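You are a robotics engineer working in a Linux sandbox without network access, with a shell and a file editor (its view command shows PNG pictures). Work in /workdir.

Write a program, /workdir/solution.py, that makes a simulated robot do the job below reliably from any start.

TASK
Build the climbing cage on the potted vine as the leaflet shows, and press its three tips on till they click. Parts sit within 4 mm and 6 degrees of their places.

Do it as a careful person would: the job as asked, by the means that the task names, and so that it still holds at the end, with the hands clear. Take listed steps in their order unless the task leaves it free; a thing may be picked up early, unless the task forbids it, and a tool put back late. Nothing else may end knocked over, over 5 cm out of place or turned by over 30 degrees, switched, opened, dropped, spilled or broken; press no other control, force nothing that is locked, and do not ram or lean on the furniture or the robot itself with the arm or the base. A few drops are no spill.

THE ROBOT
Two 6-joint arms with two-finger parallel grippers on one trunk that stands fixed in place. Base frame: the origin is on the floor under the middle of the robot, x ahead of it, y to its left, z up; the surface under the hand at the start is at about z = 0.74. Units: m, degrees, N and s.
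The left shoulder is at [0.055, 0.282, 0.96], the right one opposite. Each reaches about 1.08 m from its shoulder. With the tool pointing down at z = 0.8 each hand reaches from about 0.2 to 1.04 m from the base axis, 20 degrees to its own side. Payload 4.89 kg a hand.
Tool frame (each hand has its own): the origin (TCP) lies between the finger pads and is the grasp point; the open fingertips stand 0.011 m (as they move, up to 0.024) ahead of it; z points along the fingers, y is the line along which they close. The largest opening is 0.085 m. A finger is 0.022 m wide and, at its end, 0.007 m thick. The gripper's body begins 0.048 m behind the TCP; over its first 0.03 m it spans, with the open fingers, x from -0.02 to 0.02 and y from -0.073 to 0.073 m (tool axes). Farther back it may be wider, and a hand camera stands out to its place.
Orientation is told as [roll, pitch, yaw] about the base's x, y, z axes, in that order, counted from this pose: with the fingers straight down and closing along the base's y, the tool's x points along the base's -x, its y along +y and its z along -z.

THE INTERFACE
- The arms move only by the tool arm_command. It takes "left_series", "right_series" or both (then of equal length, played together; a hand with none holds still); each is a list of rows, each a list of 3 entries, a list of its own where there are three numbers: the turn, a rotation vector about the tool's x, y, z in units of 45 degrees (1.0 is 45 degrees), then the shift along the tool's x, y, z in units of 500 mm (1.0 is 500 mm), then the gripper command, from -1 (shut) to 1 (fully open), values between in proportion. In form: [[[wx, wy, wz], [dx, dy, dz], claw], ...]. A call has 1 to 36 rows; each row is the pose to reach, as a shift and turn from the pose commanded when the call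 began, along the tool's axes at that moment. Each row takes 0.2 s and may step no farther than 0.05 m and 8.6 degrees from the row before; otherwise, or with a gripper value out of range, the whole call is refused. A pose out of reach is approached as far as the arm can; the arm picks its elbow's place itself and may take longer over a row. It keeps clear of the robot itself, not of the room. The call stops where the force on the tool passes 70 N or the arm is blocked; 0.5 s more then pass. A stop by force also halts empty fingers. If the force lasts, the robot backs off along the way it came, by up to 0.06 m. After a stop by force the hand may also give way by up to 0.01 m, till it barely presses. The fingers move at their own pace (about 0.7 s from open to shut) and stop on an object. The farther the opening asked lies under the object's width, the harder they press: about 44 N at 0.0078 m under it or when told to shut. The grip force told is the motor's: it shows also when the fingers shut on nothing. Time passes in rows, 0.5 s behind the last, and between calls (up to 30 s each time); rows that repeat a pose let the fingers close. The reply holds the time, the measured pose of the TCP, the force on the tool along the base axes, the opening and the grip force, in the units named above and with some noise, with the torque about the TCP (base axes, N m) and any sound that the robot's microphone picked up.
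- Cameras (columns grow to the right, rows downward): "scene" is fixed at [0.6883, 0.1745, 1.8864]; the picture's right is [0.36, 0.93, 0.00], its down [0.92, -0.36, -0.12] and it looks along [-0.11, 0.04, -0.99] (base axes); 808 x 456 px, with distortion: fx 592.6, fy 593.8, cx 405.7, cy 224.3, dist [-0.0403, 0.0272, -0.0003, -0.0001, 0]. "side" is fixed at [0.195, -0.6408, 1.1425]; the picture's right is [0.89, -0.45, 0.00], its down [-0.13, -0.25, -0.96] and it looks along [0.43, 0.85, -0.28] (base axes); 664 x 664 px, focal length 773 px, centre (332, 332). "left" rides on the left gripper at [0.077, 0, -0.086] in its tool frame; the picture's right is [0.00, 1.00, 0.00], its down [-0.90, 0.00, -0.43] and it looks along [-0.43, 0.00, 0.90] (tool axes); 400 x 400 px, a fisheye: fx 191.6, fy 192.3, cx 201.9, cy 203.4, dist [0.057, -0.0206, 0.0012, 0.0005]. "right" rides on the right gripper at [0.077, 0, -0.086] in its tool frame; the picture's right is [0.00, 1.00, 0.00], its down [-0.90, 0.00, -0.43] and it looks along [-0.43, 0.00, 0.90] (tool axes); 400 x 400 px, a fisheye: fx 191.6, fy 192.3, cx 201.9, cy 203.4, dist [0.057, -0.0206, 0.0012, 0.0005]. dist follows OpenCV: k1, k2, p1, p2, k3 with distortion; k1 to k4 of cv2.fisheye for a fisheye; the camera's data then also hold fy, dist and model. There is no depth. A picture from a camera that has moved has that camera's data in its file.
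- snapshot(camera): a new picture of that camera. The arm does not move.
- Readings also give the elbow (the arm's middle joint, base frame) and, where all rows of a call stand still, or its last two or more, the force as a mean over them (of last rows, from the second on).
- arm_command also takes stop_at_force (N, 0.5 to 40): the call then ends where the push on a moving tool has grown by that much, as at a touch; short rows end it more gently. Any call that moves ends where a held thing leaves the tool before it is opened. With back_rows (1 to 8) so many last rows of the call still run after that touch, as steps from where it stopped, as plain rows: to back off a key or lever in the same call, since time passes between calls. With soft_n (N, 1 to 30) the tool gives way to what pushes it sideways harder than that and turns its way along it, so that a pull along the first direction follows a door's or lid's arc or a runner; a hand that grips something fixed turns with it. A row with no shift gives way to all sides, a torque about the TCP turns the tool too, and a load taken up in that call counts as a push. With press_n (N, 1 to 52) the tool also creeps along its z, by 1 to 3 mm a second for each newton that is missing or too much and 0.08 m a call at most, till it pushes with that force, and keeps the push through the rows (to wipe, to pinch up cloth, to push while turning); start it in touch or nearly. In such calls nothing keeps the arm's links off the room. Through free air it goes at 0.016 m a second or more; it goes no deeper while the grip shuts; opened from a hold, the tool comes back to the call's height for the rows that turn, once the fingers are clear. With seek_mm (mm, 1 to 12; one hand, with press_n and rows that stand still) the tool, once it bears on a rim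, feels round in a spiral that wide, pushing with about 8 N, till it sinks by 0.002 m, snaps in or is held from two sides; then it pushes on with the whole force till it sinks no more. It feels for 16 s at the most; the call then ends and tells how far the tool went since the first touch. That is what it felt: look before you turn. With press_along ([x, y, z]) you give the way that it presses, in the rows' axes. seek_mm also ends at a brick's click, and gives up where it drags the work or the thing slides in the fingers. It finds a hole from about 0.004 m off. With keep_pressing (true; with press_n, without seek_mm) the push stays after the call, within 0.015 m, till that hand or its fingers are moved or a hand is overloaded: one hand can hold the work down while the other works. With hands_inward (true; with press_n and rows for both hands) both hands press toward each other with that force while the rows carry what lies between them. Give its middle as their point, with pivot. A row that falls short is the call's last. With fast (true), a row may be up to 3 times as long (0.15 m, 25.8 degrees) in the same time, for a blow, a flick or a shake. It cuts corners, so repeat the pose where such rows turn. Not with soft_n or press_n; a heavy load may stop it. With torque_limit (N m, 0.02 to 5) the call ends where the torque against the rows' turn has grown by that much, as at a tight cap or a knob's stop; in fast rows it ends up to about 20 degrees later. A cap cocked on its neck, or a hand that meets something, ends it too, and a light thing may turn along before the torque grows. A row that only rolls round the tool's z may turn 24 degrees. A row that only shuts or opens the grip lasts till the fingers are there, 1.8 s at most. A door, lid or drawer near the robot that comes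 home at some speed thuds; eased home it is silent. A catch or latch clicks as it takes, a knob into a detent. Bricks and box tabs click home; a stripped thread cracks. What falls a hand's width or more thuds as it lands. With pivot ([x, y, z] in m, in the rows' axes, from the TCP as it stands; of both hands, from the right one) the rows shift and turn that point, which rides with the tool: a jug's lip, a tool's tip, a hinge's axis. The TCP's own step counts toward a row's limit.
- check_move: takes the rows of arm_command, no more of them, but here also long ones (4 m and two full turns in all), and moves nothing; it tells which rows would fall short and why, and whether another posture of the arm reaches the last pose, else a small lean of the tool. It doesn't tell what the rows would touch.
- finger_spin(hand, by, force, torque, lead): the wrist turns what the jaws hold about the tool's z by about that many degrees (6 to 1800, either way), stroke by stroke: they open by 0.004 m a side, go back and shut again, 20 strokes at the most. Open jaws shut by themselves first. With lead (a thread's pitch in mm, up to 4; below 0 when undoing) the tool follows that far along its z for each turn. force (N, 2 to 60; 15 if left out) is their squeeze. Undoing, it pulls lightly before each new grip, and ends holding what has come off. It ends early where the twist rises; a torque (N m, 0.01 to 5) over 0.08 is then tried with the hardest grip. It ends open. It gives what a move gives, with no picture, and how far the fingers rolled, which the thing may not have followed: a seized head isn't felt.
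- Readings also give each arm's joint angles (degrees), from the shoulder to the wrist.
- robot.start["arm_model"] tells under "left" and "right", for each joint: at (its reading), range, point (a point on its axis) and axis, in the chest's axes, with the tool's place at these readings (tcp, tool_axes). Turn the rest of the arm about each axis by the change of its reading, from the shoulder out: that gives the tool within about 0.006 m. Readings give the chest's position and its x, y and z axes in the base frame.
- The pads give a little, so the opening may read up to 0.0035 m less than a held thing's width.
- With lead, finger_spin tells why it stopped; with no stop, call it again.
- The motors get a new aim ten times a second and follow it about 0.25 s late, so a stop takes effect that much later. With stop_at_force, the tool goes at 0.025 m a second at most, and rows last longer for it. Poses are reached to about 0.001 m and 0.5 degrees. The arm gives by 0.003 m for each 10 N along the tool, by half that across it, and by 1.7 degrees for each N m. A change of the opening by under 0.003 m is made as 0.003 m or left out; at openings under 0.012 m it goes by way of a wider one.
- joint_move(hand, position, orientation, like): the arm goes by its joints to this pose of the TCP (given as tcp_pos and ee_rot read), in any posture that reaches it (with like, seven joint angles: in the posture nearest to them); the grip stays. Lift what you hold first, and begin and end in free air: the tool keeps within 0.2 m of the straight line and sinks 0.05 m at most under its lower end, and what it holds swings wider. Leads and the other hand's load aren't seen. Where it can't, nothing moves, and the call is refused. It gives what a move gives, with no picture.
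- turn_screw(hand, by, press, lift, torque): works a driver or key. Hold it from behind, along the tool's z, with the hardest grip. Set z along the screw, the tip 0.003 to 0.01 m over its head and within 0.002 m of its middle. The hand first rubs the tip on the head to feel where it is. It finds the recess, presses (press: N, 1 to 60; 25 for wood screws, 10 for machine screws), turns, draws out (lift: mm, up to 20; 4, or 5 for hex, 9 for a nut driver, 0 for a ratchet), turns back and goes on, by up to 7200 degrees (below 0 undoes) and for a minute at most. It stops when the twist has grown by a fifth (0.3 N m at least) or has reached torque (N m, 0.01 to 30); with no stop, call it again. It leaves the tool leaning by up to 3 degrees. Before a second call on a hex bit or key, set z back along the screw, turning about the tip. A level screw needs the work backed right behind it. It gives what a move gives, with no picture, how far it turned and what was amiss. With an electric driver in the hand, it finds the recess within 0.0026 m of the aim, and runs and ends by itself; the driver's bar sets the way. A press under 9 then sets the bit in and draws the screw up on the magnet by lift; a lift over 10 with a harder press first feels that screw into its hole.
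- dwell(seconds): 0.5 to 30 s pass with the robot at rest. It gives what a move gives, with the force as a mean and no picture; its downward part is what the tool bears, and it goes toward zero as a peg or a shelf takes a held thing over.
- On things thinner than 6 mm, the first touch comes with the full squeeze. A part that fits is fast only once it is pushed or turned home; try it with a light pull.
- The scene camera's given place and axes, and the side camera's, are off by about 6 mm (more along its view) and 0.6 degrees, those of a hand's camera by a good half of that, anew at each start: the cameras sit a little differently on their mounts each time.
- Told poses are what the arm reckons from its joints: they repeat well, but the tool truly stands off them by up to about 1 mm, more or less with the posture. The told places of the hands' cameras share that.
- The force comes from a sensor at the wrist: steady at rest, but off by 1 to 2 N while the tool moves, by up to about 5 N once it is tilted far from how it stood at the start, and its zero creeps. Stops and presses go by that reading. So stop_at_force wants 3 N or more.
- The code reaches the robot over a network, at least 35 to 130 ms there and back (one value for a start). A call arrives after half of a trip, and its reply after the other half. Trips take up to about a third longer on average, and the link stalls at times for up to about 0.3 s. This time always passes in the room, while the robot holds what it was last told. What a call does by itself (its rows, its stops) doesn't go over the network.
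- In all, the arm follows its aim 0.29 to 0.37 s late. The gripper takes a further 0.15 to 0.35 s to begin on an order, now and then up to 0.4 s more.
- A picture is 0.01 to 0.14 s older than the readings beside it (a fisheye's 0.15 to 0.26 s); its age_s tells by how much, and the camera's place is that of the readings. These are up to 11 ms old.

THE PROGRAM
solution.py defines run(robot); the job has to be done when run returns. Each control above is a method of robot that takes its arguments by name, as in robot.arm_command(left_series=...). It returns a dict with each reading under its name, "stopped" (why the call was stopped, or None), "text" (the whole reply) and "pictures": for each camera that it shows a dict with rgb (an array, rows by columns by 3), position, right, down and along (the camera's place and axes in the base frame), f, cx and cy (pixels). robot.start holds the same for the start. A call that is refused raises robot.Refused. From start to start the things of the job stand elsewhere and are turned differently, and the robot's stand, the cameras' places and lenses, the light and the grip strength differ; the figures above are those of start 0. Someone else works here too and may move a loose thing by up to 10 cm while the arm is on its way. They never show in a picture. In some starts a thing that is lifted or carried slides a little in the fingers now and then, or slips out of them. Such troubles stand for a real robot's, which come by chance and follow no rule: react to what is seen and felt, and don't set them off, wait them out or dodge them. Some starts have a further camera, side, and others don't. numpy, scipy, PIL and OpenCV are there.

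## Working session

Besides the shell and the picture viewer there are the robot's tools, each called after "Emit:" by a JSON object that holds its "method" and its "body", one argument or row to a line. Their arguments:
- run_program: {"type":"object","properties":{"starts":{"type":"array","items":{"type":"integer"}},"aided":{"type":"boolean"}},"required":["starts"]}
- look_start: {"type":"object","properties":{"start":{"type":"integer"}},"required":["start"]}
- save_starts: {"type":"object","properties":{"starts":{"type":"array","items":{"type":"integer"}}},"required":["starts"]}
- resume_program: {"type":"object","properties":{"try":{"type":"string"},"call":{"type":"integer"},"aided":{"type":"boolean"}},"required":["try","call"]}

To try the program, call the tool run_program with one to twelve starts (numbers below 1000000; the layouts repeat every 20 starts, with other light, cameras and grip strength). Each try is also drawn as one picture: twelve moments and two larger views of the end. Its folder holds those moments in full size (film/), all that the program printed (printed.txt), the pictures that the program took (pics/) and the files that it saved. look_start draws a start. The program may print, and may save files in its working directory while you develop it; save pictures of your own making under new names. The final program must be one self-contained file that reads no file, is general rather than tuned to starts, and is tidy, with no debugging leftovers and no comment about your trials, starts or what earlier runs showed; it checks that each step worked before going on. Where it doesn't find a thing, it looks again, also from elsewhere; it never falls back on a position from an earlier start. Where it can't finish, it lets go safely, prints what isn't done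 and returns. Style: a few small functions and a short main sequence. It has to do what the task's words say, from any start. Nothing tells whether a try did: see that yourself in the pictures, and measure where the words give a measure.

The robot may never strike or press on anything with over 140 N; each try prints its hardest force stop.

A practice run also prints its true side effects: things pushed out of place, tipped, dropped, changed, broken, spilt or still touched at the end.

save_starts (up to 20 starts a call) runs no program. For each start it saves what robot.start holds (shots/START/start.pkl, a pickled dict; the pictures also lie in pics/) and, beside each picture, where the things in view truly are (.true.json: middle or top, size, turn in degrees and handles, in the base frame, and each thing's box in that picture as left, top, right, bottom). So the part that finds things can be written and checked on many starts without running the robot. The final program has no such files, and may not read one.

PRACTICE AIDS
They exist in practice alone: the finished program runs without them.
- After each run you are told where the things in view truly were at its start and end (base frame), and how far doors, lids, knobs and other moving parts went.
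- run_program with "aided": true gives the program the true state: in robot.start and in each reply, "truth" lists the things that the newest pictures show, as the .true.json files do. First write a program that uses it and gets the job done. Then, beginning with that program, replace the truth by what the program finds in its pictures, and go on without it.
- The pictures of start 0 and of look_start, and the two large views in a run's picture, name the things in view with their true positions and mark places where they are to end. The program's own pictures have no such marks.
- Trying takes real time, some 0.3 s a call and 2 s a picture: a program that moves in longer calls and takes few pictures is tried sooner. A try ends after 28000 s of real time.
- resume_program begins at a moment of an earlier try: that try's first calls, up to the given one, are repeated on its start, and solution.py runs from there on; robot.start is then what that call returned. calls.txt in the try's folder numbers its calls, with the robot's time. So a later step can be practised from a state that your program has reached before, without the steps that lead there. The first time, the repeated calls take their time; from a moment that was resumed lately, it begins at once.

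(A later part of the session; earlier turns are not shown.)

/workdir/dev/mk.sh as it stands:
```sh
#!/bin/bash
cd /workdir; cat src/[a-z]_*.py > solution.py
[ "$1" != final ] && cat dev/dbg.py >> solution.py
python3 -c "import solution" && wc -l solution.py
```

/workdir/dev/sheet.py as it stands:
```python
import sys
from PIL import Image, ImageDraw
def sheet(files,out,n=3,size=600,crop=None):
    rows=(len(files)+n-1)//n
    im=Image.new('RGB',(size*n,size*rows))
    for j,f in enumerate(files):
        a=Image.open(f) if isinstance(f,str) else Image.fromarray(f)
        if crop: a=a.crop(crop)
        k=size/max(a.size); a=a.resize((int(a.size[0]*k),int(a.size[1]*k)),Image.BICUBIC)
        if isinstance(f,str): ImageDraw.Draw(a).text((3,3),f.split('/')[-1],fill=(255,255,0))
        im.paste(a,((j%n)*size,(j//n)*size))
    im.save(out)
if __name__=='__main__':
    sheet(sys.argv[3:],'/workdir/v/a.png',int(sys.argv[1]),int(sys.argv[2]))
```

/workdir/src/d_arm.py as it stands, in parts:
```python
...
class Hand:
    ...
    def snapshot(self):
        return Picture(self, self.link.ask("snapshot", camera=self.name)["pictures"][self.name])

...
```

Emit:
{"method": "run_program", "body": {
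  "starts": [106,115,124,133,142,151,160,169,178,187,196,205]
}}

```text
start 106: the program ran to its end; ended at 1114 s after 744 calls; force stops 0; side effects: none; picture: runs/019_start106/film.png
truly, at the start (base frame, m): potted vine middle [0.481, 0.075, 0.825], turned 88.0 degrees; long stake middle [0.648, -0.058, 0.813], turned -90.0 degrees; long stake middle [0.648, -0.12, 0.813], turned -90.0 degrees; long stake middle [0.648, -0.182, 0.813], turned -90.0 degrees; cage hoop middle [0.536, 0.565, 0.753], turned -27.0 degrees; short stake middle [0.59, -0.058, 0.795], turned -90.0 degrees; short stake middle [0.59, -0.12, 0.795], turned -90.0 degrees; short stake middle [0.59, -0.182, 0.795], turned -90.0 degrees; cage hoop middle [0.606, 0.321, 0.755], turned 20.0 degrees; stake tip middle [0.532, -0.058, 0.763], turned -90.0 degrees; stake tip middle [0.711, -0.214, 0.75], turned 167.0 degrees; stake tip middle [0.556, -0.17, 0.759], turned 13.0 degrees; stake board middle [0.59, -0.12, 0.753], turned -90.0 degrees; rack rail middle [0.805, 0.025, 1.386], turned -90.0 degrees; bored cork middle [0.825, 0.259, 1.4], turned -90.0 degrees; name plate middle [0.775, 0.34, 1.41], turned -90.0 degrees
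truly, at the end (base frame, m): potted vine middle [0.481, 0.075, 0.825], turned 88.0 degrees; long stake middle [0.426, 0.077, 0.894], turned -32.0 degrees; long stake middle [0.506, 0.026, 0.894], turned 8.0 degrees; long stake middle [0.51, 0.122, 0.894], turned -52.0 degrees; cage hoop middle [0.482, 0.071, 1.013], turned -62.0 degrees; short stake middle [0.426, 0.077, 0.988], turned -43.0 degrees; short stake middle [0.506, 0.026, 0.988], turned -54.0 degrees; short stake middle [0.51, 0.122, 0.988], turned -38.0 degrees; cage hoop middle [0.483, 0.077, 0.936], turned 58.0 degrees; stake tip middle [0.506, 0.026, 1.033], turned -109.0 degrees; stake tip middle [0.426, 0.077, 1.033], turned -51.0 degrees; stake tip middle [0.51, 0.122, 1.033], turned 165.0 degrees; hoop board middle [0.58, 0.415, 0.744], turned -90.0 degrees; stake board middle [0.59, -0.12, 0.753], turned -90.0 degrees
Setback: the hoop slipped out.
Setback: the tip slipped out.
The cage is built and its tips are pressed on.

start 115: the program ran to its end; ended at 934 s after 575 calls; force stops 0; side effects: none; picture: runs/019_start115/film.png
truly, at the start (base frame, m): potted vine middle [0.482, 0.078, 0.825], turned -3.0 degrees; long stake middle [0.66, -0.119, 0.813], turned -94.0 degrees; long stake middle [0.655, -0.181, 0.813], turned -94.0 degrees; long stake middle [0.651, -0.243, 0.813], turned -94.0 degrees; cage hoop middle [0.536, 0.52, 0.753], turned 120.0 degrees; short stake middle [0.602, -0.115, 0.795], turned -94.0 degrees; short stake middle [0.598, -0.177, 0.795], turned -94.0 degrees; short stake middle [0.593, -0.239, 0.795], turned -94.0 degrees; cage hoop middle [0.522, 0.303, 0.755], turned -68.0 degrees; stake tip middle [0.544, -0.111,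 0.763], turned -94.0 degrees; stake tip middle [0.535, -0.197, 0.759], turned -174.0 degrees; stake tip middle [0.516, -0.237, 0.759], turned -20.0 degrees; stake board middle [0.598, -0.177, 0.753], turned -94.0 degrees; tea towel middle [0.806, -0.332, 0.763], its own corners [[0.816, -0.193, 0.741], [0.737, -0.339, 0.741], [0.878, -0.439, 0.741], [0.884, -0.3, 0.752]], 23% lying open; cage leaflet middle [0.837, 0.31, 0.873], turned -91.0 degrees; hoop board middle [0.582, 0.368, 0.744], turned -92.0 degrees
truly, at the end (base frame, m): potted vine middle [0.482, 0.077, 0.825], turned -3.0 degrees; long stake middle [0.433, 0.052, 0.894], turned -67.0 degrees; long stake middle [0.528, 0.048, 0.894], turned -66.0 degrees; long stake middle [0.484, 0.132, 0.894], turned -21.0 degrees; cage hoop middle [0.484, 0.075, 1.013], turned -33.0 degrees; short stake middle [0.433, 0.052, 0.988], turned -34.0 degrees; short stake middle [0.527, 0.047, 0.988], turned -61.0 degrees; short stake middle [0.484, 0.132, 0.988], turned -22.0 degrees; cage hoop middle [0.478, 0.075, 0.936], turned -153.0 degrees; stake tip middle [0.433, 0.052, 1.033], turned -4.0 degrees; stake tip middle [0.527, 0.047, 1.033], turned 148.0 degrees; stake tip middle [0.484, 0.132, 1.033], turned 134.0 degrees; hoop board middle [0.582, 0.368, 0.744], turned -92.0 degrees; stake board middle [0.598, -0.177, 0.753], turned -94.0 degrees
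The cage is built and its tips are pressed on.

start 124: the program ran to its end; ended at 922 s after 604 calls; force stops 0; side effects: none; picture: runs/019_start124/film.png
truly, at the start (base frame, m): potted vine middle [0.482, 0.174, 0.825], turned 146.0 degrees; long stake middle [0.648, -0.008, 0.813], turned -90.0 degrees; long stake middle [0.648, -0.07, 0.813], turned -90.0 degrees; long stake middle [0.648, -0.132, 0.813], turned -90.0 degrees; cage hoop middle [0.572, 0.599, 0.755], turned -3.0 degrees; short stake middle [0.59, -0.008, 0.795], turned -90.0 degrees; short stake middle [0.59, -0.07, 0.795], turned -90.0 degrees; short stake middle [0.59, -0.132, 0.795], turned -90.0 degrees; cage hoop middle [0.563, 0.443, 0.755], turned -3.0 degrees; stake tip middle [0.619, 0.039, 0.752], turned -171.0 degrees; stake tip middle [0.526, -0.035, 0.759], turned -170.0 degrees; stake tip middle [0.693, 0.023, 0.75], turned 10.0 degrees; cage leaflet middle [0.848, 0.5, 0.873], turned -94.0 degrees; stake board middle [0.59, -0.07, 0.753], turned -90.0 degrees; hoop board middle [0.569, 0.521, 0.744], turned -93.0 degrees; tea towel middle [0.806, -0.232, 0.763], its own corners [[0.816, -0.094, 0.741], [0.737, -0.239, 0.741], [0.878, -0.34, 0.741], [0.884, -0.2, 0.752]], 23% lying open
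truly, at the end (base frame, m): potted vine middle [0.482, 0.174, 0.825], turned 146.0 degrees; long stake middle [0.451, 0.128, 0.894], turned -35.0 degrees; long stake middle [0.457, 0.224, 0.894], turned -11.0 degrees; long stake middle [0.537, 0.171, 0.894], turned -81.0 degrees; cage hoop middle [0.479, 0.171, 1.013], turned -124.0 degrees; short stake middle [0.451, 0.128, 0.988], turned -46.0 degrees; short stake middle [0.457, 0.223, 0.988], turned -4.0 degrees; short stake middle [0.536, 0.171, 0.988], turned -47.0 degrees; cage hoop middle [0.485, 0.175, 0.936], turned -4.0 degrees; stake tip middle [0.451, 0.128, 1.033], turned 128.0 degrees; stake tip middle [0.536, 0.171, 1.033], turned 149.0 degrees; stake tip middle [0.457, 0.223, 1.033], turned 114.0 degrees; hoop board middle [0.569, 0.521, 0.744], turned -93.0 degrees
The cage is built and its tips are pressed on.

start 133: the program ran to its end; ended at 962 s after 585 calls; force stops 0; side effects: none; picture: runs/019_start133/film.png
truly, at the start (base frame, m): potted vine middle [0.532, 0.131, 0.825], turned 173.0 degrees; long stake middle [0.69, -0.045, 0.813], turned -85.0 degrees; long stake middle [0.696, -0.107, 0.813], turned -85.0 degrees; long stake middle [0.701, -0.169, 0.813], turned -85.0 degrees; cage hoop middle [0.649, 0.544, 0.755], turned 128.0 degrees; short stake middle [0.632, -0.05, 0.795], turned -85.0 degrees; short stake middle [0.638, -0.112, 0.795], turned -85.0 degrees; short stake middle [0.643, -0.174, 0.795], turned -85.0 degrees; cage hoop middle [0.671, 0.382, 0.755], turned -89.0 degrees; stake tip middle [0.529, -0.17, 0.75], turned -153.0 degrees; stake tip middle [0.599, -0.06, 0.759], turned -69.0 degrees; stake tip middle [0.592, -0.164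, 0.759], turned -75.0 degrees; stake board middle [0.638, -0.112, 0.753], turned -85.0 degrees; tea towel middle [0.856, -0.282, 0.763], its own corners [[0.866, -0.144, 0.741], [0.787, -0.289, 0.741], [0.928, -0.39, 0.741], [0.934, -0.25, 0.752]], 23% lying open; hoop board middle [0.635, 0.459, 0.744], turned -90.0 degrees
truly, at the end (base frame, m): potted vine middle [0.532, 0.131, 0.825], turned 173.0 degrees; long stake middle [0.525, 0.076, 0.894], turned 2.0 degrees; long stake middle [0.488, 0.163, 0.894], turned -16.0 degrees; long stake middle [0.583, 0.152, 0.894], turned -66.0 degrees; cage hoop middle [0.529, 0.132, 1.013], turned 142.0 degrees; short stake middle [0.525, 0.076, 0.988], turned -46.0 degrees; short stake middle [0.489, 0.163, 0.988], turned -23.0 degrees; short stake middle [0.583, 0.15, 0.988], turned -57.0 degrees; cage hoop middle [0.532, 0.126, 0.936], turned -97.0 degrees; stake tip middle [0.583, 0.15, 1.033], turned -69.0 degrees; stake tip middle [0.524, 0.076, 1.033], turned 106.0 degrees; stake tip middle [0.489, 0.163, 1.033], turned -169.0 degrees; hoop board middle [0.635, 0.459, 0.744], turned -90.0 degrees
The cage is built and its tips are pressed on.

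start 142: the program ran to its end; ended at 840 s after 559 calls; force stops 0; side effects: none; picture: runs/019_start142/film.png
truly, at the start (base frame, m): potted vine middle [0.587, 0.21, 0.825], turned 89.0 degrees; long stake middle [0.7, 0.055, 0.813], turned -92.0 degrees; long stake middle [0.698, -0.007, 0.813], turned -92.0 degrees; long stake middle [0.697, -0.069, 0.813], turned -92.0 degrees; cage hoop middle [0.669, 0.622, 0.755], turned -161.0 degrees; short stake middle [0.642, 0.056, 0.795], turned -92.0 degrees; short stake middle [0.64, -0.006, 0.795], turned -92.0 degrees; short stake middle [0.639, -0.068, 0.795], turned -92.0 degrees; cage hoop middle [0.644, 0.407, 0.755], turned -144.0 degrees; stake tip middle [0.538, -0.014, 0.75], turned 111.0 degrees; stake tip middle [0.578, -0.086, 0.759], turned 43.0 degrees; stake tip middle [0.602, 0.079, 0.759], turned -87.0 degrees; cage leaflet middle [0.888, 0.48, 0.873], turned -97.0 degrees; hoop board middle [0.635, 0.511, 0.744], turned -92.0 degrees; stake board middle [0.64, -0.006, 0.753], turned -92.0 degrees; yellow t-shirt middle [0.858, 0.124, 0.772], its own corners (two of the hem, then the upper outer ends) [[0.779, 0.12, 0.741], [0.851, 0.128, 0.741], [0.907, 0.026, 0.741], [0.803, 0.201, 0.741]], the middle of its top edge [0.942, 0.102, 0.745], 20% lying open
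truly, at the end (base frame, m): potted vine middle [0.587, 0.21, 0.825], turned 89.0 degrees; long stake middle [0.532, 0.211, 0.894], turned -37.0 degrees; long stake middle [0.615, 0.162, 0.894], turned -63.0 degrees; long stake middle [0.615, 0.257, 0.894], turned -59.0 degrees; cage hoop middle [0.584, 0.21, 1.013], turned 179.0 degrees; short stake middle [0.533, 0.211, 0.988], turned -48.0 degrees; short stake middle [0.614, 0.162, 0.988], turned -61.0 degrees; short stake middle [0.616, 0.256, 0.988], turned -33.0 degrees; cage hoop middle [0.584, 0.21, 0.936], turned 179.0 degrees; stake tip middle [0.613, 0.162, 1.033], turned -155.0 degrees; stake tip middle [0.615, 0.256, 1.033], turned 150.0 degrees; stake tip middle [0.533, 0.211, 1.033], turned 179.0 degrees; hoop board middle [0.635, 0.511, 0.744], turned -92.0 degrees
The cage is built and its tips are pressed on.

start 151: the program ran to its end; ended at 875 s after 574 calls; force stops 0; side effects: none; picture: runs/019_start151/film.png
truly, at the start (base frame, m): potted vine middle [0.506, 0.232, 0.825], turned -55.0 degrees; long stake middle [0.648, 0.042, 0.813], turned -90.0 degrees; long stake middle [0.648, -0.02, 0.813], turned -90.0 degrees; long stake middle [0.648, -0.082, 0.813], turned -90.0 degrees; cage hoop middle [0.609, 0.634, 0.755], turned 0.0 degrees; short stake middle [0.59, 0.042, 0.795], turned -90.0 degrees; short stake middle [0.59, -0.02, 0.795], turned -90.0 degrees; short stake middle [0.59, -0.082, 0.795], turned -90.0 degrees; cage hoop middle [0.531, 0.452, 0.755], turned -82.0 degrees; stake tip middle [0.558, 0.029, 0.759], turned 80.0 degrees; stake tip middle [0.531, 0.09, 0.75], turned 84.0 degrees; stake tip middle [0.607, -0.128, 0.752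], turned -12.0 degrees; stake board middle [0.59, -0.02, 0.753], turned -90.0 degrees; tea towel middle [0.806, -0.182, 0.763], its own corners [[0.816, -0.044, 0.741], [0.737, -0.189, 0.741], [0.878, -0.29, 0.741], [0.884, -0.15, 0.752]], 23% lying open; cage leaflet middle [0.848, 0.474, 0.873], turned -94.0 degrees; yellow t-shirt middle [0.808, 0.124, 0.772], its own corners (two of the hem, then the upper outer ends) [[0.729, 0.12, 0.741], [0.801, 0.128, 0.741], [0.857, 0.026, 0.741], [0.753, 0.201, 0.741]], the middle of its top edge [0.892, 0.102, 0.745], 20% lying open
truly, at the end (base frame, m): potted vine middle [0.506, 0.232, 0.825], turned -55.0 degrees; long stake middle [0.511, 0.177, 0.894], turned 5.0 degrees; long stake middle [0.456, 0.255, 0.894], turned -7.0 degrees; long stake middle [0.551, 0.264, 0.894], turned -57.0 degrees; cage hoop middle [0.507, 0.228, 1.013], turned -84.0 degrees; short stake middle [0.512, 0.177, 0.988], turned -63.0 degrees; short stake middle [0.456, 0.254, 0.988], turned -28.0 degrees; short stake middle [0.551, 0.264, 0.988], turned -57.0 degrees; cage hoop middle [0.506, 0.229, 0.936], turned -85.0 degrees; stake tip middle [0.456, 0.254, 1.033], turned 179.0 degrees; stake tip middle [0.512, 0.177, 1.033], turned 144.0 degrees; stake tip middle [0.551, 0.264, 1.033], turned 168.0 degrees; hoop board middle [0.578, 0.527, 0.744], turned -89.0 degrees
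The cage is built and its tips are pressed on.

start 160: the program ran to its end; ended at 1047 s after 697 calls; force stops 0; side effects: none; picture: runs/019_start160/film.png
truly, at the start (base frame, m): potted vine middle [0.599, 0.157, 0.825], turned 26.0 degrees; long stake middle [0.648, -0.008, 0.813], turned -90.0 degrees; long stake middle [0.648, -0.07, 0.813], turned -90.0 degrees; long stake middle [0.648, -0.132, 0.813], turned -90.0 degrees; cage hoop middle [0.597, 0.622, 0.755], turned 136.0 degrees; short stake middle [0.59, -0.008, 0.795], turned -90.0 degrees; short stake middle [0.59, -0.07, 0.795], turned -90.0 degrees; short stake middle [0.59, -0.132, 0.795], turned -90.0 degrees; cage hoop middle [0.538, 0.393, 0.755], turned 108.0 degrees; stake tip middle [0.521, -0.039, 0.759], turned -158.0 degrees; stake tip middle [0.494, -0.087, 0.753], turned -96.0 degrees; stake tip middle [0.672, -0.18, 0.75], turned -155.0 degrees; rack rail middle [0.805, 0.075, 1.386], turned -90.0 degrees; stake board middle [0.59, -0.07, 0.753], turned -90.0 degrees; cage leaflet middle [0.83, 0.454, 0.873], turned -91.0 degrees; yellow t-shirt middle [0.808, 0.074, 0.772], its own corners (two of the hem, then the upper outer ends) [[0.729, 0.07, 0.741], [0.801, 0.078, 0.741], [0.857, -0.024, 0.741], [0.753, 0.151, 0.741]], the middle of its top edge [0.892, 0.052, 0.745], 20% lying open
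truly, at the end (base frame, m): potted vine middle [0.599, 0.157, 0.825], turned 26.0 degrees; long stake middle [0.568, 0.111, 0.894], turned -38.0 degrees; long stake middle [0.576, 0.206, 0.894], turned -19.0 degrees; long stake middle [0.655, 0.153, 0.894], turned -92.0 degrees; cage hoop middle [0.598, 0.16, 1.013], turned 116.0 degrees; short stake middle [0.569, 0.112, 0.988], turned -45.0 degrees; short stake middle [0.575, 0.206, 0.988], turned -13.0 degrees; short stake middle [0.654, 0.153, 0.988], turned -56.0 degrees; cage hoop middle [0.598, 0.16, 0.936], turned 116.0 degrees; stake tip middle [0.569, 0.112, 1.033], turned 128.0 degrees; stake tip middle [0.575, 0.205, 1.033], turned -50.0 degrees; stake tip middle [0.654, 0.153, 1.033], turned 115.0 degrees; hoop board middle [0.579, 0.468, 0.744], turned -90.0 degrees
Setback: the hoop is not where it was.
Setback: the right hand did not get there: stopped in row 10 (right hand): the held thing left the tool; the commanded pose is now the measured one.
The cage is built and its tips are pressed on.

start 169: the program ran to its end; ended at 865 s after 533 calls; force stops 0; side effects: none; picture: runs/019_start169/film.png
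truly, at the start (base frame, m): potted vine middle [0.551, 0.208, 0.825], turned -50.0 degrees; long stake middle [0.648, 0.042, 0.813], turned -90.0 degrees; long stake middle [0.648, -0.02, 0.813], turned -90.0 degrees; long stake middle [0.648, -0.082, 0.813], turned -90.0 degrees; cage hoop middle [0.578, 0.567, 0.755], turned 63.0 degrees; short stake middle [0.59, 0.042, 0.795], turned -90.0 degrees; short stake middle [0.59, -0.02, 0.795], turned -90.0 degrees; short stake middle [0.59, -0.082, 0.795], turned -90.0 degrees; cage hoop middle [0.534, 0.401, 0.755], turned -11.0 degrees; stake tip middle [0.522, 0.053, 0.759], turned 10.0 degrees; stake tip middle [0.527, -0.054, 0.759], turned 104.0 degrees; stake tip middle [0.54, -0.149, 0.75], turned 54.0 degrees; stake board middle [0.59, -0.02, 0.753], turned -90.0 degrees; hoop board middle [0.593, 0.502, 0.744], turned -95.0 degrees; name plate middle [0.775, 0.44, 1.41], turned -90.0 degrees; rack rail middle [0.805, 0.125, 1.386], turned -90.0 degrees
truly, at the end (base frame, m): potted vine middle [0.551, 0.208, 0.825], turned -50.0 degrees; long stake middle [0.561, 0.154, 0.894], turned 11.0 degrees; long stake middle [0.499, 0.227, 0.894], turned -95.0 degrees; long stake middle [0.593, 0.244, 0.894], turned -63.0 degrees; cage hoop middle [0.554, 0.211, 1.013], turned 40.0 degrees; short stake middle [0.561, 0.154, 0.988], turned -64.0 degrees; short stake middle [0.499, 0.227, 0.988], turned -28.0 degrees; short stake middle [0.592, 0.244, 0.988], turned -59.0 degrees; cage hoop middle [0.554, 0.21, 0.936], turned 40.0 degrees; stake tip middle [0.561, 0.154, 1.033], turned -179.0 degrees; stake tip middle [0.499, 0.227, 1.033], turned -179.0 degrees; stake tip middle [0.592, 0.244, 1.033],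 turned 36.0 degrees; hoop board middle [0.593, 0.502, 0.744], turned -95.0 degrees
The cage is built and its tips are pressed on.

start 178: the program ran to its end; ended at 943 s after 607 calls; force stops 0; side effects: none; picture: runs/019_start178/film.png
truly, at the start (base frame, m): potted vine middle [0.607, 0.136, 0.825], turned 91.0 degrees; long stake middle [0.648, -0.058, 0.813], turned -90.0 degrees; long stake middle [0.648, -0.12, 0.813], turned -90.0 degrees; long stake middle [0.648, -0.182, 0.813], turned -90.0 degrees; cage hoop middle [0.614, 0.518, 0.755], turned -170.0 degrees; short stake middle [0.59, -0.058, 0.795], turned -90.0 degrees; short stake middle [0.59, -0.12, 0.795], turned -90.0 degrees; short stake middle [0.59, -0.182, 0.795], turned -90.0 degrees; cage hoop middle [0.538, 0.361, 0.755], turned 71.0 degrees; stake tip middle [0.444, -0.152, 0.75], turned 178.0 degrees; stake tip middle [0.536, -0.083, 0.759], turned -96.0 degrees; stake tip middle [0.521, -0.239, 0.75], turned 116.0 degrees; stake board middle [0.59, -0.12, 0.753], turned -90.0 degrees; tea towel middle [0.806, -0.282, 0.763], its own corners [[0.816, -0.144, 0.741], [0.737, -0.289, 0.741], [0.878, -0.39, 0.741], [0.884, -0.25, 0.752]], 23% lying open; hoop board middle [0.58, 0.415, 0.744], turned -90.0 degrees; cage leaflet middle [0.845, 0.426, 0.873], turned -88.0 degrees
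truly, at the end (base frame, m): potted vine middle [0.607, 0.136, 0.825], turned 91.0 degrees; long stake middle [0.552, 0.136, 0.894], turned -31.0 degrees; long stake middle [0.636, 0.09, 0.894], turned -13.0 degrees; long stake middle [0.633, 0.185, 0.894], turned -60.0 degrees; cage hoop middle [0.603, 0.137, 1.013], turned -178.0 degrees; short stake middle [0.552, 0.135, 0.988], turned -39.0 degrees; short stake middle [0.635, 0.09, 0.988], turned -59.0 degrees; short stake middle [0.633, 0.185, 0.988], turned -42.0 degrees; cage hoop middle [0.609, 0.139, 0.936], turned 61.0 degrees; stake tip middle [0.552, 0.135, 1.033], turned -145.0 degrees; stake tip middle [0.635, 0.09, 1.033], turned 152.0 degrees; stake tip middle [0.633, 0.185, 1.033], turned 171.0 degrees; hoop board middle [0.58, 0.415, 0.744], turned -90.0 degrees; stake board middle [0.59, -0.12, 0.753], turned -90.0 degrees
Setback: the tip is not where it was.
The cage is built and its tips are pressed on.

start 187: the program ran to its end; ended at 926 s after 578 calls; force stops 0; side effects: none; picture: runs/019_start187/film.png
truly, at the start (base frame, m): potted vine middle [0.54, 0.203, 0.825], turned 11.0 degrees; long stake middle [0.71, -0.002, 0.813], turned -87.0 degrees; long stake middle [0.713, -0.064, 0.813], turned -87.0 degrees; long stake middle [0.715, -0.126, 0.813], turned -87.0 degrees; cage hoop middle [0.625, 0.6, 0.755], turned 138.0 degrees; short stake middle [0.652, -0.005, 0.795], turned -87.0 degrees; short stake middle [0.655, -0.067, 0.795], turned -87.0 degrees; short stake middle [0.658, -0.129, 0.795], turned -87.0 degrees; cage hoop middle [0.644, 0.406, 0.755], turned 4.0 degrees; stake tip middle [0.701, 0.054, 0.75], turned -81.0 degrees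; stake tip middle [0.554, 0.024, 0.75], turned 177.0 degrees; stake tip middle [0.575, -0.046, 0.759], turned 121.0 degrees; hoop board middle [0.644, 0.474, 0.744], turned -92.0 degrees; cage leaflet middle [0.881, 0.426, 0.873], turned -90.0 degrees; stake board middle [0.655, -0.067, 0.753], turned -87.0 degrees; tea towel middle [0.856, -0.232, 0.763], its own corners [[0.866, -0.094, 0.741], [0.787, -0.239, 0.741], [0.928, -0.34, 0.741], [0.934, -0.2, 0.752]], 23% lying open
truly, at the end (base frame, m): potted vine middle [0.54, 0.203, 0.825], turned 11.0 degrees; long stake middle [0.498, 0.167, 0.894], turned -43.0 degrees; long stake middle [0.592, 0.185, 0.894], turned -52.0 degrees; long stake middle [0.529, 0.257, 0.894], turned -13.0 degrees; cage hoop middle [0.538, 0.206, 1.013], turned 101.0 degrees; short stake middle [0.498, 0.167, 0.988], turned -40.0 degrees; short stake middle [0.591, 0.185, 0.988], turned -53.0 degrees; short stake middle [0.529, 0.257, 0.988], turned -20.0 degrees; cage hoop middle [0.543, 0.201, 0.936], turned -18.0 degrees; stake tip middle [0.498, 0.167, 1.033], turned -92.0 degrees; stake tip middle [0.591, 0.185, 1.033], turned 165.0 degrees; stake tip middle [0.529, 0.257, 1.033], turned 148.0 degrees; hoop board middle [0.644, 0.474, 0.744], turned -92.0 degrees
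The cage is built and its tips are pressed on.

start 196: the program ran to its end; ended at 820 s after 537 calls; force stops 0; side effects: none; picture: runs/019_start196/film.png
truly, at the start (base frame, m): potted vine middle [0.5, 0.152, 0.825], turned 13.0 degrees; long stake middle [0.648, -0.008, 0.813], turned -90.0 degrees; long stake middle [0.648, -0.07, 0.813], turned -90.0 degrees; long stake middle [0.648, -0.132, 0.813], turned -90.0 degrees; cage hoop middle [0.55, 0.612, 0.755], turned 174.0 degrees; short stake middle [0.59, -0.008, 0.795], turned -90.0 degrees; short stake middle [0.59, -0.07, 0.795], turned -90.0 degrees; short stake middle [0.59, -0.132, 0.795], turned -90.0 degrees; cage hoop middle [0.58, 0.379, 0.755], turned -52.0 degrees; stake tip middle [0.535, -0.035, 0.759], turned -8.0 degrees; stake tip middle [0.557, -0.098, 0.759], turned 96.0 degrees; stake tip middle [0.489, -0.125, 0.75], turned -170.0 degrees; hoop board middle [0.58, 0.495, 0.744], turned -91.0 degrees; tea towel middle [0.806, -0.232, 0.763], its own corners [[0.816, -0.094, 0.741], [0.737, -0.239, 0.741], [0.878, -0.34, 0.741], [0.884, -0.2, 0.752]], 23% lying open; cage leaflet middle [0.839, 0.477, 0.873], turned -93.0 degrees; yellow t-shirt middle [0.808, 0.074, 0.772], its own corners (two of the hem, then the upper outer ends) [[0.729, 0.07, 0.741], [0.801, 0.078, 0.741], [0.857, -0.024, 0.741], [0.753, 0.151, 0.741]], the middle of its top edge [0.892, 0.052, 0.745], 20% lying open
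truly, at the end (base frame, m): potted vine middle [0.5, 0.152, 0.825], turned 13.0 degrees; long stake middle [0.459, 0.115, 0.894], turned -49.0 degrees; long stake middle [0.553, 0.136, 0.894], turned -60.0 degrees; long stake middle [0.488, 0.206, 0.894], turned -17.0 degrees; cage hoop middle [0.499, 0.156, 1.013], turned 103.0 degrees; short stake middle [0.459, 0.115, 0.988], turned -45.0 degrees; short stake middle [0.553, 0.135, 0.988], turned -61.0 degrees; short stake middle [0.487, 0.205, 0.988], turned -30.0 degrees; cage hoop middle [0.497, 0.149, 0.936], turned -138.0 degrees; stake tip middle [0.459, 0.115, 1.033], turned 136.0 degrees; stake tip middle [0.553, 0.135, 1.033], turned 150.0 degrees; stake tip middle [0.487, 0.205, 1.033], turned 80.0 degrees; hoop board middle [0.58, 0.495, 0.744], turned -91.0 degrees
The cage is built and its tips are pressed on.

start 205: the program ran to its end; ended at 892 s after 571 calls; force stops 0; side effects: cage hoop0 is still touched; picture: runs/019_start205/film.png
truly, at the start (base frame, m): potted vine middle [0.603, 0.175, 0.825], turned -89.0 degrees; long stake middle [0.648, 0.042, 0.813], turned -90.0 degrees; long stake middle [0.648, -0.02, 0.813], turned -90.0 degrees; long stake middle [0.648, -0.082, 0.813], turned -90.0 degrees; cage hoop middle [0.59, 0.593, 0.755], turned 9.0 degrees; short stake middle [0.59, 0.042, 0.795], turned -90.0 degrees; short stake middle [0.59, -0.02, 0.795], turned -90.0 degrees; short stake middle [0.59, -0.082, 0.795], turned -90.0 degrees; cage hoop middle [0.576, 0.395, 0.755], turned -100.0 degrees; stake tip middle [0.703, -0.015, 0.75], turned -92.0 degrees; stake tip middle [0.478, -0.064, 0.75], turned 44.0 degrees; stake tip middle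 [0.557, -0.064, 0.759], turned 172.0 degrees; stake board middle [0.59, -0.02, 0.753], turned -90.0 degrees; tea towel middle [0.806, -0.182, 0.763], its own corners [[0.816, -0.044, 0.741], [0.737, -0.189, 0.741], [0.878, -0.29, 0.741], [0.884, -0.15, 0.752]], 23% lying open; fittings board middle [0.86, 0.44, 1.392], turned -90.0 degrees; hoop board middle [0.604, 0.516, 0.744], turned -81.0 degrees
truly, at the end (base frame, m): potted vine middle [0.603, 0.175, 0.825], turned -89.0 degrees; long stake middle [0.577, 0.126, 0.894], turned -41.0 degrees; long stake middle [0.575, 0.221, 0.894], turned -3.0 degrees; long stake middle [0.658, 0.176, 0.894], turned -87.0 degrees; cage hoop middle [0.403, 0.458, 1.052], turned 30.0 degrees; short stake middle [0.577, 0.127, 0.988], turned -44.0 degrees; short stake middle [0.572, 0.217, 0.989], turned -42.0 degrees; short stake middle [0.659, 0.176, 0.988], turned -58.0 degrees; cage hoop middle [0.601, 0.17, 0.936], turned -118.0 degrees; stake tip middle [0.703, -0.015, 0.75], turned -92.0 degrees; stake tip middle [0.478, -0.064, 0.75], turned 44.0 degrees; stake tip middle [0.557, -0.064, 0.759], turned 172.0 degrees; hoop board middle [0.604, 0.516, 0.744], turned -81.0 degrees
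Setback: the hoop won't go on.
Setback: there is no room to lay the hoop down.
Setback: there is no room to lay the hoop down.
Setback: there is no room to lay the hoop down.
Setback: there is no room to lay the hoop down.
Not mounted: hoop, tip, tip, tip.
```

View /workdir/runs/019_start205/film.png

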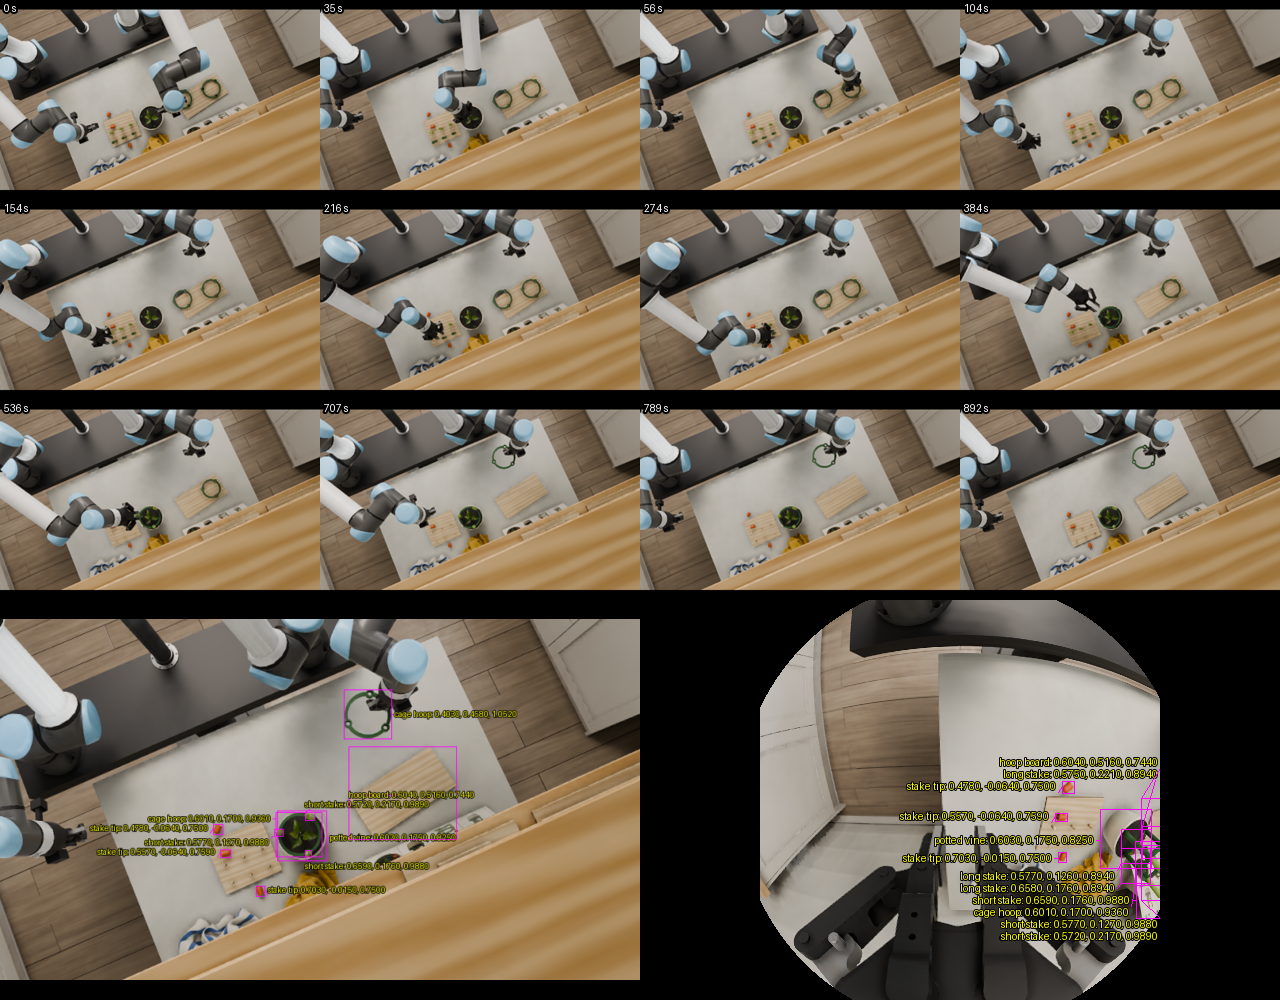

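```bash
cd /workdir; cp solution.py dev/final_019.py; ls runs/019_start205 runs/019_start205/pics | head -12; ls runs/019_start205/pics/*.png | wc -l; ls runs/019_start205/pics/*.png | tail -52 | xargs -n1 basename | tr '\n' ' '; grep -n 'stop' runs/019_start205/calls.txt | tail -22 | cut -c1-200
```

```text
runs/019_start205:
calls.txt
film
film.png
pics
printed.txt
solution.py

runs/019_start205/pics:
000_left.json
000_left.png
000_right.json
131
367_left.png 373_right.png 374_left.png 381_right.png 385_right.png 389_right.png 402_right.png 403_left.png 406_right.png 407_left.png 413_right.png 414_left.png 421_left.png 425_left.png 429_left.png 443_left.png 444_right.png 447_left.png 448_right.png 453_left.png 454_right.png 467_right.png 471_right.png 475_right.png 486_left.png 487_right.png 490_left.png 491_right.png 496_left.png 497_right.png 500_left.png 501_right.png 516_right.png 520_right.png 524_right.png 528_right.png 532_right.png 543_right.png 547_right.png 551_right.png 555_right.png 559_right.png 570_right.png 574_right.png 578_right.png 582_right.png 586_right.png 597_right.png 601_right.png 605_right.png 609_right.png 613_right.png 
```

```bash
cd /workdir; ls runs/019_start205/pics/*.png | sed -n 58,84p | xargs -n1 basename | tr '\n' ' '; echo; sed -n '300,450p' runs/019_start205/calls.txt | cut -c1-140 | grep -v 'check_move\|dwell' | sed -n 1,12p; python3 - <<'E'
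import sys,cv2,glob; sys.path.insert(0,'/workdir/dev')
from sheet import sheet
fs=sorted(glob.glob('/workdir/runs/019_start205/pics/*.png'))
pick=[f for f in fs if 305<=int(f.split('/')[-1][:3])<=454 ]
print([f.split('/')[-1][:-4] for f in pick])
E
```

```text
276_right.png 279_left.png 280_right.png 286_left.png 287_right.png 294_right.png 298_right.png 302_right.png 316_right.png 317_left.png 320_right.png 321_left.png 328_right.png 329_left.png 335_right.png 340_right.png 344_right.png 358_right.png 359_left.png 362_right.png 363_left.png 366_right.png 367_left.png 373_right.png 374_left.png 381_right.png 385_right.png 
301 456.8 s arm_command
303 458.0 s snapshot
304 459.7 s arm_command
305 462.2 s arm_command
306 463.7 s arm_command
307 465.9 s arm_command
308 467.2 s arm_command
310 472.6 s arm_command
311 474.1 s arm_command
312 477.6 s arm_command
314 481.2 s arm_command
316 482.5 s snapshot
['316_right', '317_left', '320_right', '321_left', '328_right', '329_left', '335_right', '340_right', '344_right', '358_right', '359_left', '362_right', '363_left', '366_right', '367_left', '373_right', '374_left', '381_right', '385_right', '389_right', '402_right', '403_left', '406_right', '407_left', '413_right', '414_left', '421_left', '425_left', '429_left', '443_left', '444_right', '447_left', '448_right', '453_left', '454_right']
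```

```bash
cd /workdir; python3 - <<'E'
import sys,cv2,glob; sys.path.insert(0,'/workdir/dev')
from sheet import sheet
import numpy as np
ims=[]
for n in '320_right 321_left 328_right 329_left 362_right 363_left 366_right 367_left 373_right 374_left 414_left 448_right'.split():
    im=cv2.imread(f'/workdir/runs/019_start205/pics/{n}.png')[:,:,::-1]
    im=cv2.resize(im[60:300,80:320],None,fx=2,fy=2,interpolation=cv2.INTER_CUBIC); im=np.ascontiguousarray(im); cv2.putText(im,n,(5,20),0,.7,(255,0,0),2); ims.append(im)
sheet(ims,'v/a.png',4,400)
E
```

```text
(no output)
```

View /workdir/v/a.png

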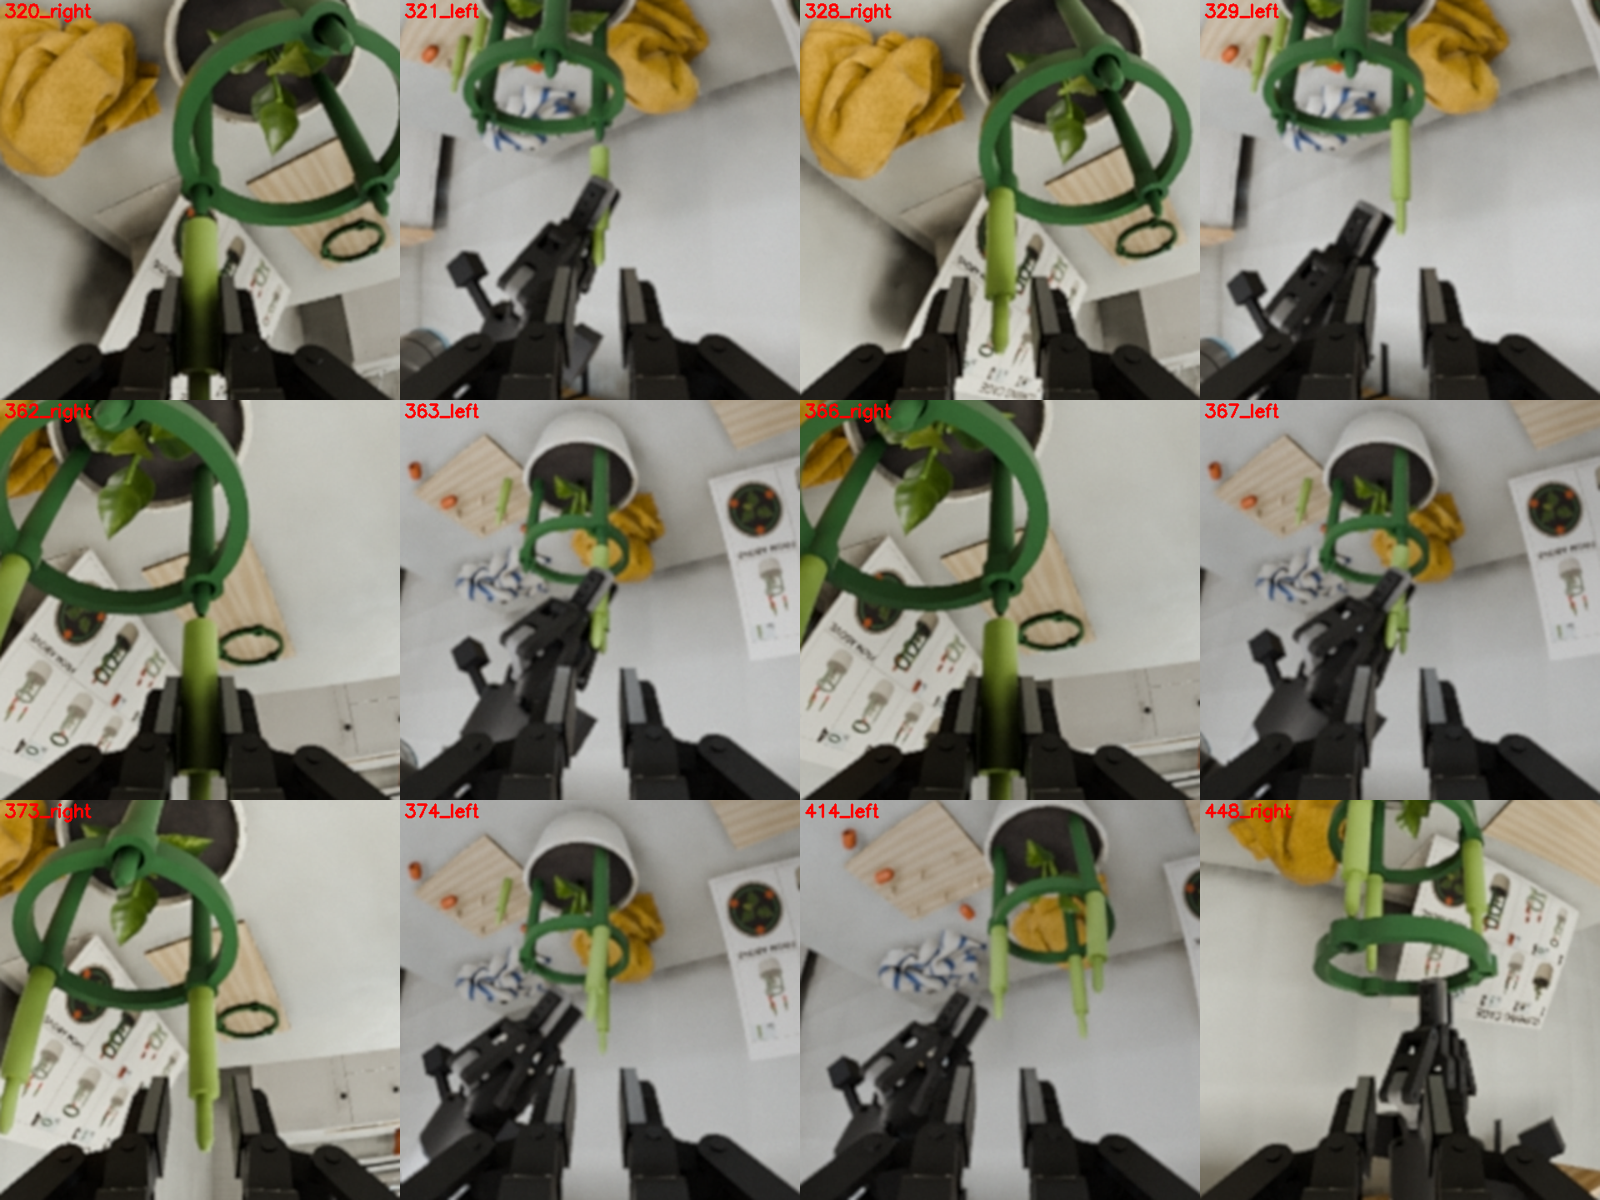

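```bash
cd /workdir; cat dev/resume.sh; sed -n '366,376p;412,416p;445,460p' runs/019_start205/calls.txt | tr '\n' ';'; cat > solution.py <<'E'
def run(robot):
    r = robot.snapshot(camera="left")
    for t in r["truth"] if isinstance(r["truth"], list) else r["truth"]["things"]:
        if "stake" in t["name"] and "tip" not in t["name"] and "board" not in t["name"] or "hoop" in t["name"]:
            print({k: v for k, v in t.items() if k not in ("box", "boxes")})
E
```

```text
#!/bin/bash
# resume.sh RUN_start CALL : debug build that starts from the saved bench state of that call
cd /workdir; dev/mk.sh
python3 - $1 $2 >> solution.py <<'P'
import pickle,sys
st=pickle.load(open(f"runs/{sys.argv[1].replace('_','_start')}/s{int(sys.argv[2]):04d}.pkl",'rb'))
import numpy as np
st['start']={k:(np.asarray(v).tolist() if k!='arm_model' else v) for k,v in st['start'].items()}
print(f"""
_ST={st!r}
_binit=Bench.__init__
def binit(b,robot):
    robot.start={{**_ST['start'],**robot.start}}; _binit(b,robot)
    K={{k.name:k for k in (LONG_STAKE,SHORT_STAKE,HOOP,TIP,POT)}}; mk=lambda t:Part(K[t[0]],np.array(t[1]))
    b.pot=mk(_ST['pot']); b.board=np.array(_ST['board']); b.loose=[mk(t) for t in _ST['loose']]; b.mounted=[(p,mk(t)) for p,t in _ST['mounted']]
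    for h,(m,o,l) in zip(b.hands,_ST['hands']):
        h.mount,h.calibrated,h.opening=np.array(m),True,o; h.load=l and mk(l)
        if l: h.load.holder=h
Bench.__init__=binit
""")
P
366 555.8 s arm_command;367 557.9 s arm_command;368 559.0 s dwell;369 559.1 s snapshot;370 559.3 s snapshot;371 559.9 s check_move;372 563.9 s arm_command;373 564.0 s check_move;374 568.9 s arm_command;375 570.0 s dwell;376 570.1 s snapshot;412 625.1 s arm_command;413 626.5 s arm_command;414 626.6 s check_move;415 631.8 s arm_command;416 632.9 s arm_command;445 678.5 s arm_command;446 680.0 s arm_command;447 681.1 s dwell;448 681.2 s snapshot;449 681.4 s snapshot;450 683.2 s arm_command;451 684.3 s dwell;452 684.4 s snapshot;453 684.5 s snapshot;454 686.3 s arm_command;455 688.2 s arm_command;456 689.4 s arm_command;457 691.5 s arm_command;458 692.9 s arm_command;459 693.0 s check_move;460 698.2 s arm_command;
```

Emit:
{"method": "resume_program", "body": {
  "try": "019_start205",
  "call": 414,
  "aided": true
}}

```text
start 205: the program ran to its end; ended at 627 s after 1 calls; force stops 0; side effects: cage hoop0 is still touched; picture: runs/020_start205/film.png
truly, at the start (base frame, m): potted vine middle [0.603, 0.175, 0.825], turned -89.0 degrees; long stake middle [0.648, 0.042, 0.813], turned -90.0 degrees; long stake middle [0.648, -0.02, 0.813], turned -90.0 degrees; long stake middle [0.648, -0.082, 0.813], turned -90.0 degrees; cage hoop middle [0.59, 0.593, 0.755], turned 9.0 degrees; short stake middle [0.59, 0.042, 0.795], turned -90.0 degrees; short stake middle [0.59, -0.02, 0.795], turned -90.0 degrees; short stake middle [0.59, -0.082, 0.795], turned -90.0 degrees; cage hoop middle [0.576, 0.395, 0.755], turned -100.0 degrees; stake tip middle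 [0.703, -0.015, 0.75], turned -92.0 degrees; stake tip middle [0.478, -0.064, 0.75], turned 44.0 degrees; stake tip middle [0.557, -0.064, 0.759], turned 172.0 degrees; stake board middle [0.59, -0.02, 0.753], turned -90.0 degrees; tea towel middle [0.806, -0.182, 0.763], its own corners [[0.816, -0.044, 0.741], [0.737, -0.189, 0.741], [0.878, -0.29, 0.741], [0.884, -0.15, 0.752]], 23% lying open; fittings board middle [0.86, 0.44, 1.392], turned -90.0 degrees; hoop board middle [0.604, 0.516, 0.744], turned -81.0 degrees
truly, at the end (base frame, m): potted vine middle [0.603, 0.175, 0.825], turned -89.0 degrees; long stake middle [0.577, 0.126, 0.894], turned -41.0 degrees; long stake middle [0.575, 0.221, 0.894], turned -3.0 degrees; long stake middle [0.658, 0.176, 0.894], turned -87.0 degrees; cage hoop middle [0.606, 0.175, 1.098], turned 2.0 degrees; short stake middle [0.577, 0.127, 0.988], turned -44.0 degrees; short stake middle [0.572, 0.217, 0.989], turned -42.0 degrees; short stake middle [0.659, 0.176, 0.988], turned -58.0 degrees; cage hoop middle [0.601, 0.17, 0.936], turned -118.0 degrees; stake tip middle [0.703, -0.015, 0.75], turned -92.0 degrees; stake tip middle [0.478, -0.064, 0.75], turned 44.0 degrees; stake tip middle [0.557, -0.064, 0.759], turned 172.0 degrees; yellow t-shirt middle [0.808, 0.124, 0.772], its own corners (two of the hem, then the upper outer ends) [[0.729, 0.12, 0.741], [0.801, 0.128, 0.741], [0.857, 0.026, 0.741], [0.753, 0.201, 0.741]], the middle of its top edge [0.892, 0.102, 0.745], 20% lying open; fittings board middle [0.86, 0.44, 1.392], turned -90.0 degrees; stake board middle [0.59, -0.02, 0.753], turned -90.0 degrees
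{'name': 'long stake', 'centre': [0.577, 0.126, 0.894], 'size': [0.016, 0.016, 0.128], 'yaw': -41.0, 'tilt': 0, 'foot_top_z': [0.83, 0.958]}
{'name': 'long stake', 'centre': [0.575, 0.221, 0.894], 'size': [0.016, 0.016, 0.128], 'yaw': -3.0, 'tilt': 0, 'foot_top_z': [0.83, 0.958]}
{'name': 'long stake', 'centre': [0.658, 0.176, 0.894], 'size': [0.016, 0.016, 0.128], 'yaw': -87.0, 'tilt': 0, 'foot_top_z': [0.83, 0.958]}
{'name': 'cage hoop', 'centre': [0.606, 0.175, 1.098], 'size': [0.124, 0.118, 0.012], 'yaw': 2.0, 'tilt': 0, 'foot_top_z': [1.091, 1.104]}
{'name': 'short stake', 'centre': [0.577, 0.127, 0.988], 'size': [0.016, 0.016, 0.093], 'yaw': -44.0, 'tilt': 0, 'foot_top_z': [0.942, 1.035]}
{'name': 'short stake', 'centre': [0.572, 0.217, 0.989], 'size': [0.016, 0.016, 0.093], 'yaw': -42.0, 'tilt': 7, 'foot_top_z': [0.941, 1.036]}
{'name': 'short stake', 'centre': [0.659, 0.176, 0.988], 'size': [0.016, 0.016, 0.093], 'yaw': -58.0, 'tilt': 0, 'foot_top_z': [0.942, 1.035]}
{'name': 'cage hoop', 'centre': [0.601, 0.17, 0.936], 'size': [0.124, 0.118, 0.012], 'yaw': -118.0, 'tilt': 0, 'foot_top_z': [0.93, 0.942]}
```

```bash
cd /workdir; grep snapshot runs/019_start205/calls.txt | sed -n '60,92p' | awk '{printf "%s:%s ",$1,$2}'; echo; ls runs/019_start205/pics/*.png | grep -v /000_ | sed -n 60,92p | xargs -n1 basename | tr '\n' ' '; echo; sed -n '325,346p' runs/019_start205/calls.txt | tr '\n' ';'; for d in runs/01[78]_start*; do grep -A3 '== let_go' $d/log.txt | grep -o '| short stake \[.*' | awk '{for(i=1;i<=NF;i++) if($i=="lean") {split($(i+1),a,"/"); printf "%s ",a[1]}}'; echo -n '| '; done
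```

```text
260:394.9 264:400.4 277:422.7 278:422.8 281:426.4 282:426.5 288:437.2 289:437.4 295:447.2 299:452.6 303:458.0 316:482.5 317:482.6 320:486.3 321:486.5 324:489.1 325:489.2 331:500.1 332:500.4 338:510.0 342:515.5 346:521.4 358:544.1 359:544.2 362:547.9 363:548.1 369:559.1 370:559.3 376:570.1 380:575.6 384:582.3 397:607.2 398:607.4 
298_right.png 302_right.png 316_right.png 317_left.png 320_right.png 321_left.png 328_right.png 329_left.png 335_right.png 340_right.png 344_right.png 358_right.png 359_left.png 362_right.png 363_left.png 366_right.png 367_left.png 373_right.png 374_left.png 381_right.png 385_right.png 389_right.png 402_right.png 403_left.png 406_right.png 407_left.png 413_right.png 414_left.png 421_left.png 425_left.png 429_left.png 443_left.png 444_right.png 
325 489.2 s snapshot;326 491.0 s arm_command;327 495.4 s arm_command;328 496.7 s arm_command;329 498.9 s arm_command;330 500.0 s dwell;331 500.1 s snapshot;332 500.4 s snapshot;333 500.9 s check_move;334 504.1 s arm_command;335 504.2 s check_move;336 508.7 s arm_command;337 509.8 s dwell;338 510.0 s snapshot;339 510.2 s check_move;340 514.3 s arm_command;341 515.4 s dwell;342 515.5 s snapshot;343 516.6 s check_move;344 520.2 s arm_command;345 521.3 s dwell;346 521.4 s snapshot;0.4 0.1 0.2 | 0.4 0.7 0.1 | 0.3 0.6 0.8 | 0.1 0.5 0.4 | 0.2 0.3 0.3 | 0.1 0.1 0.9 | 0.0 0.3 0.4 | 0.6 0.2 0.1 | 0.3 0.4 0.4 | 0.7 0.2 0.5 | 0.4 0.3 0.4 | 0.5 0.3 0.7 | 0.4 0.2 0.4 | 0.3 0.2 1.1 | 0.2 0.5 0.1 | 0.1 0.6 0.4 | 0.1 0.6 0.2 | 0.7 0.3 0.4 | 0.3 0.3 0.8 | 0.5 0.3 0.5 | 0.3 0.0 0.9 | 0.1 0.1 0.3 | 0.3 0.6 0.8 | 0.7 0.2 0.2 | 
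```

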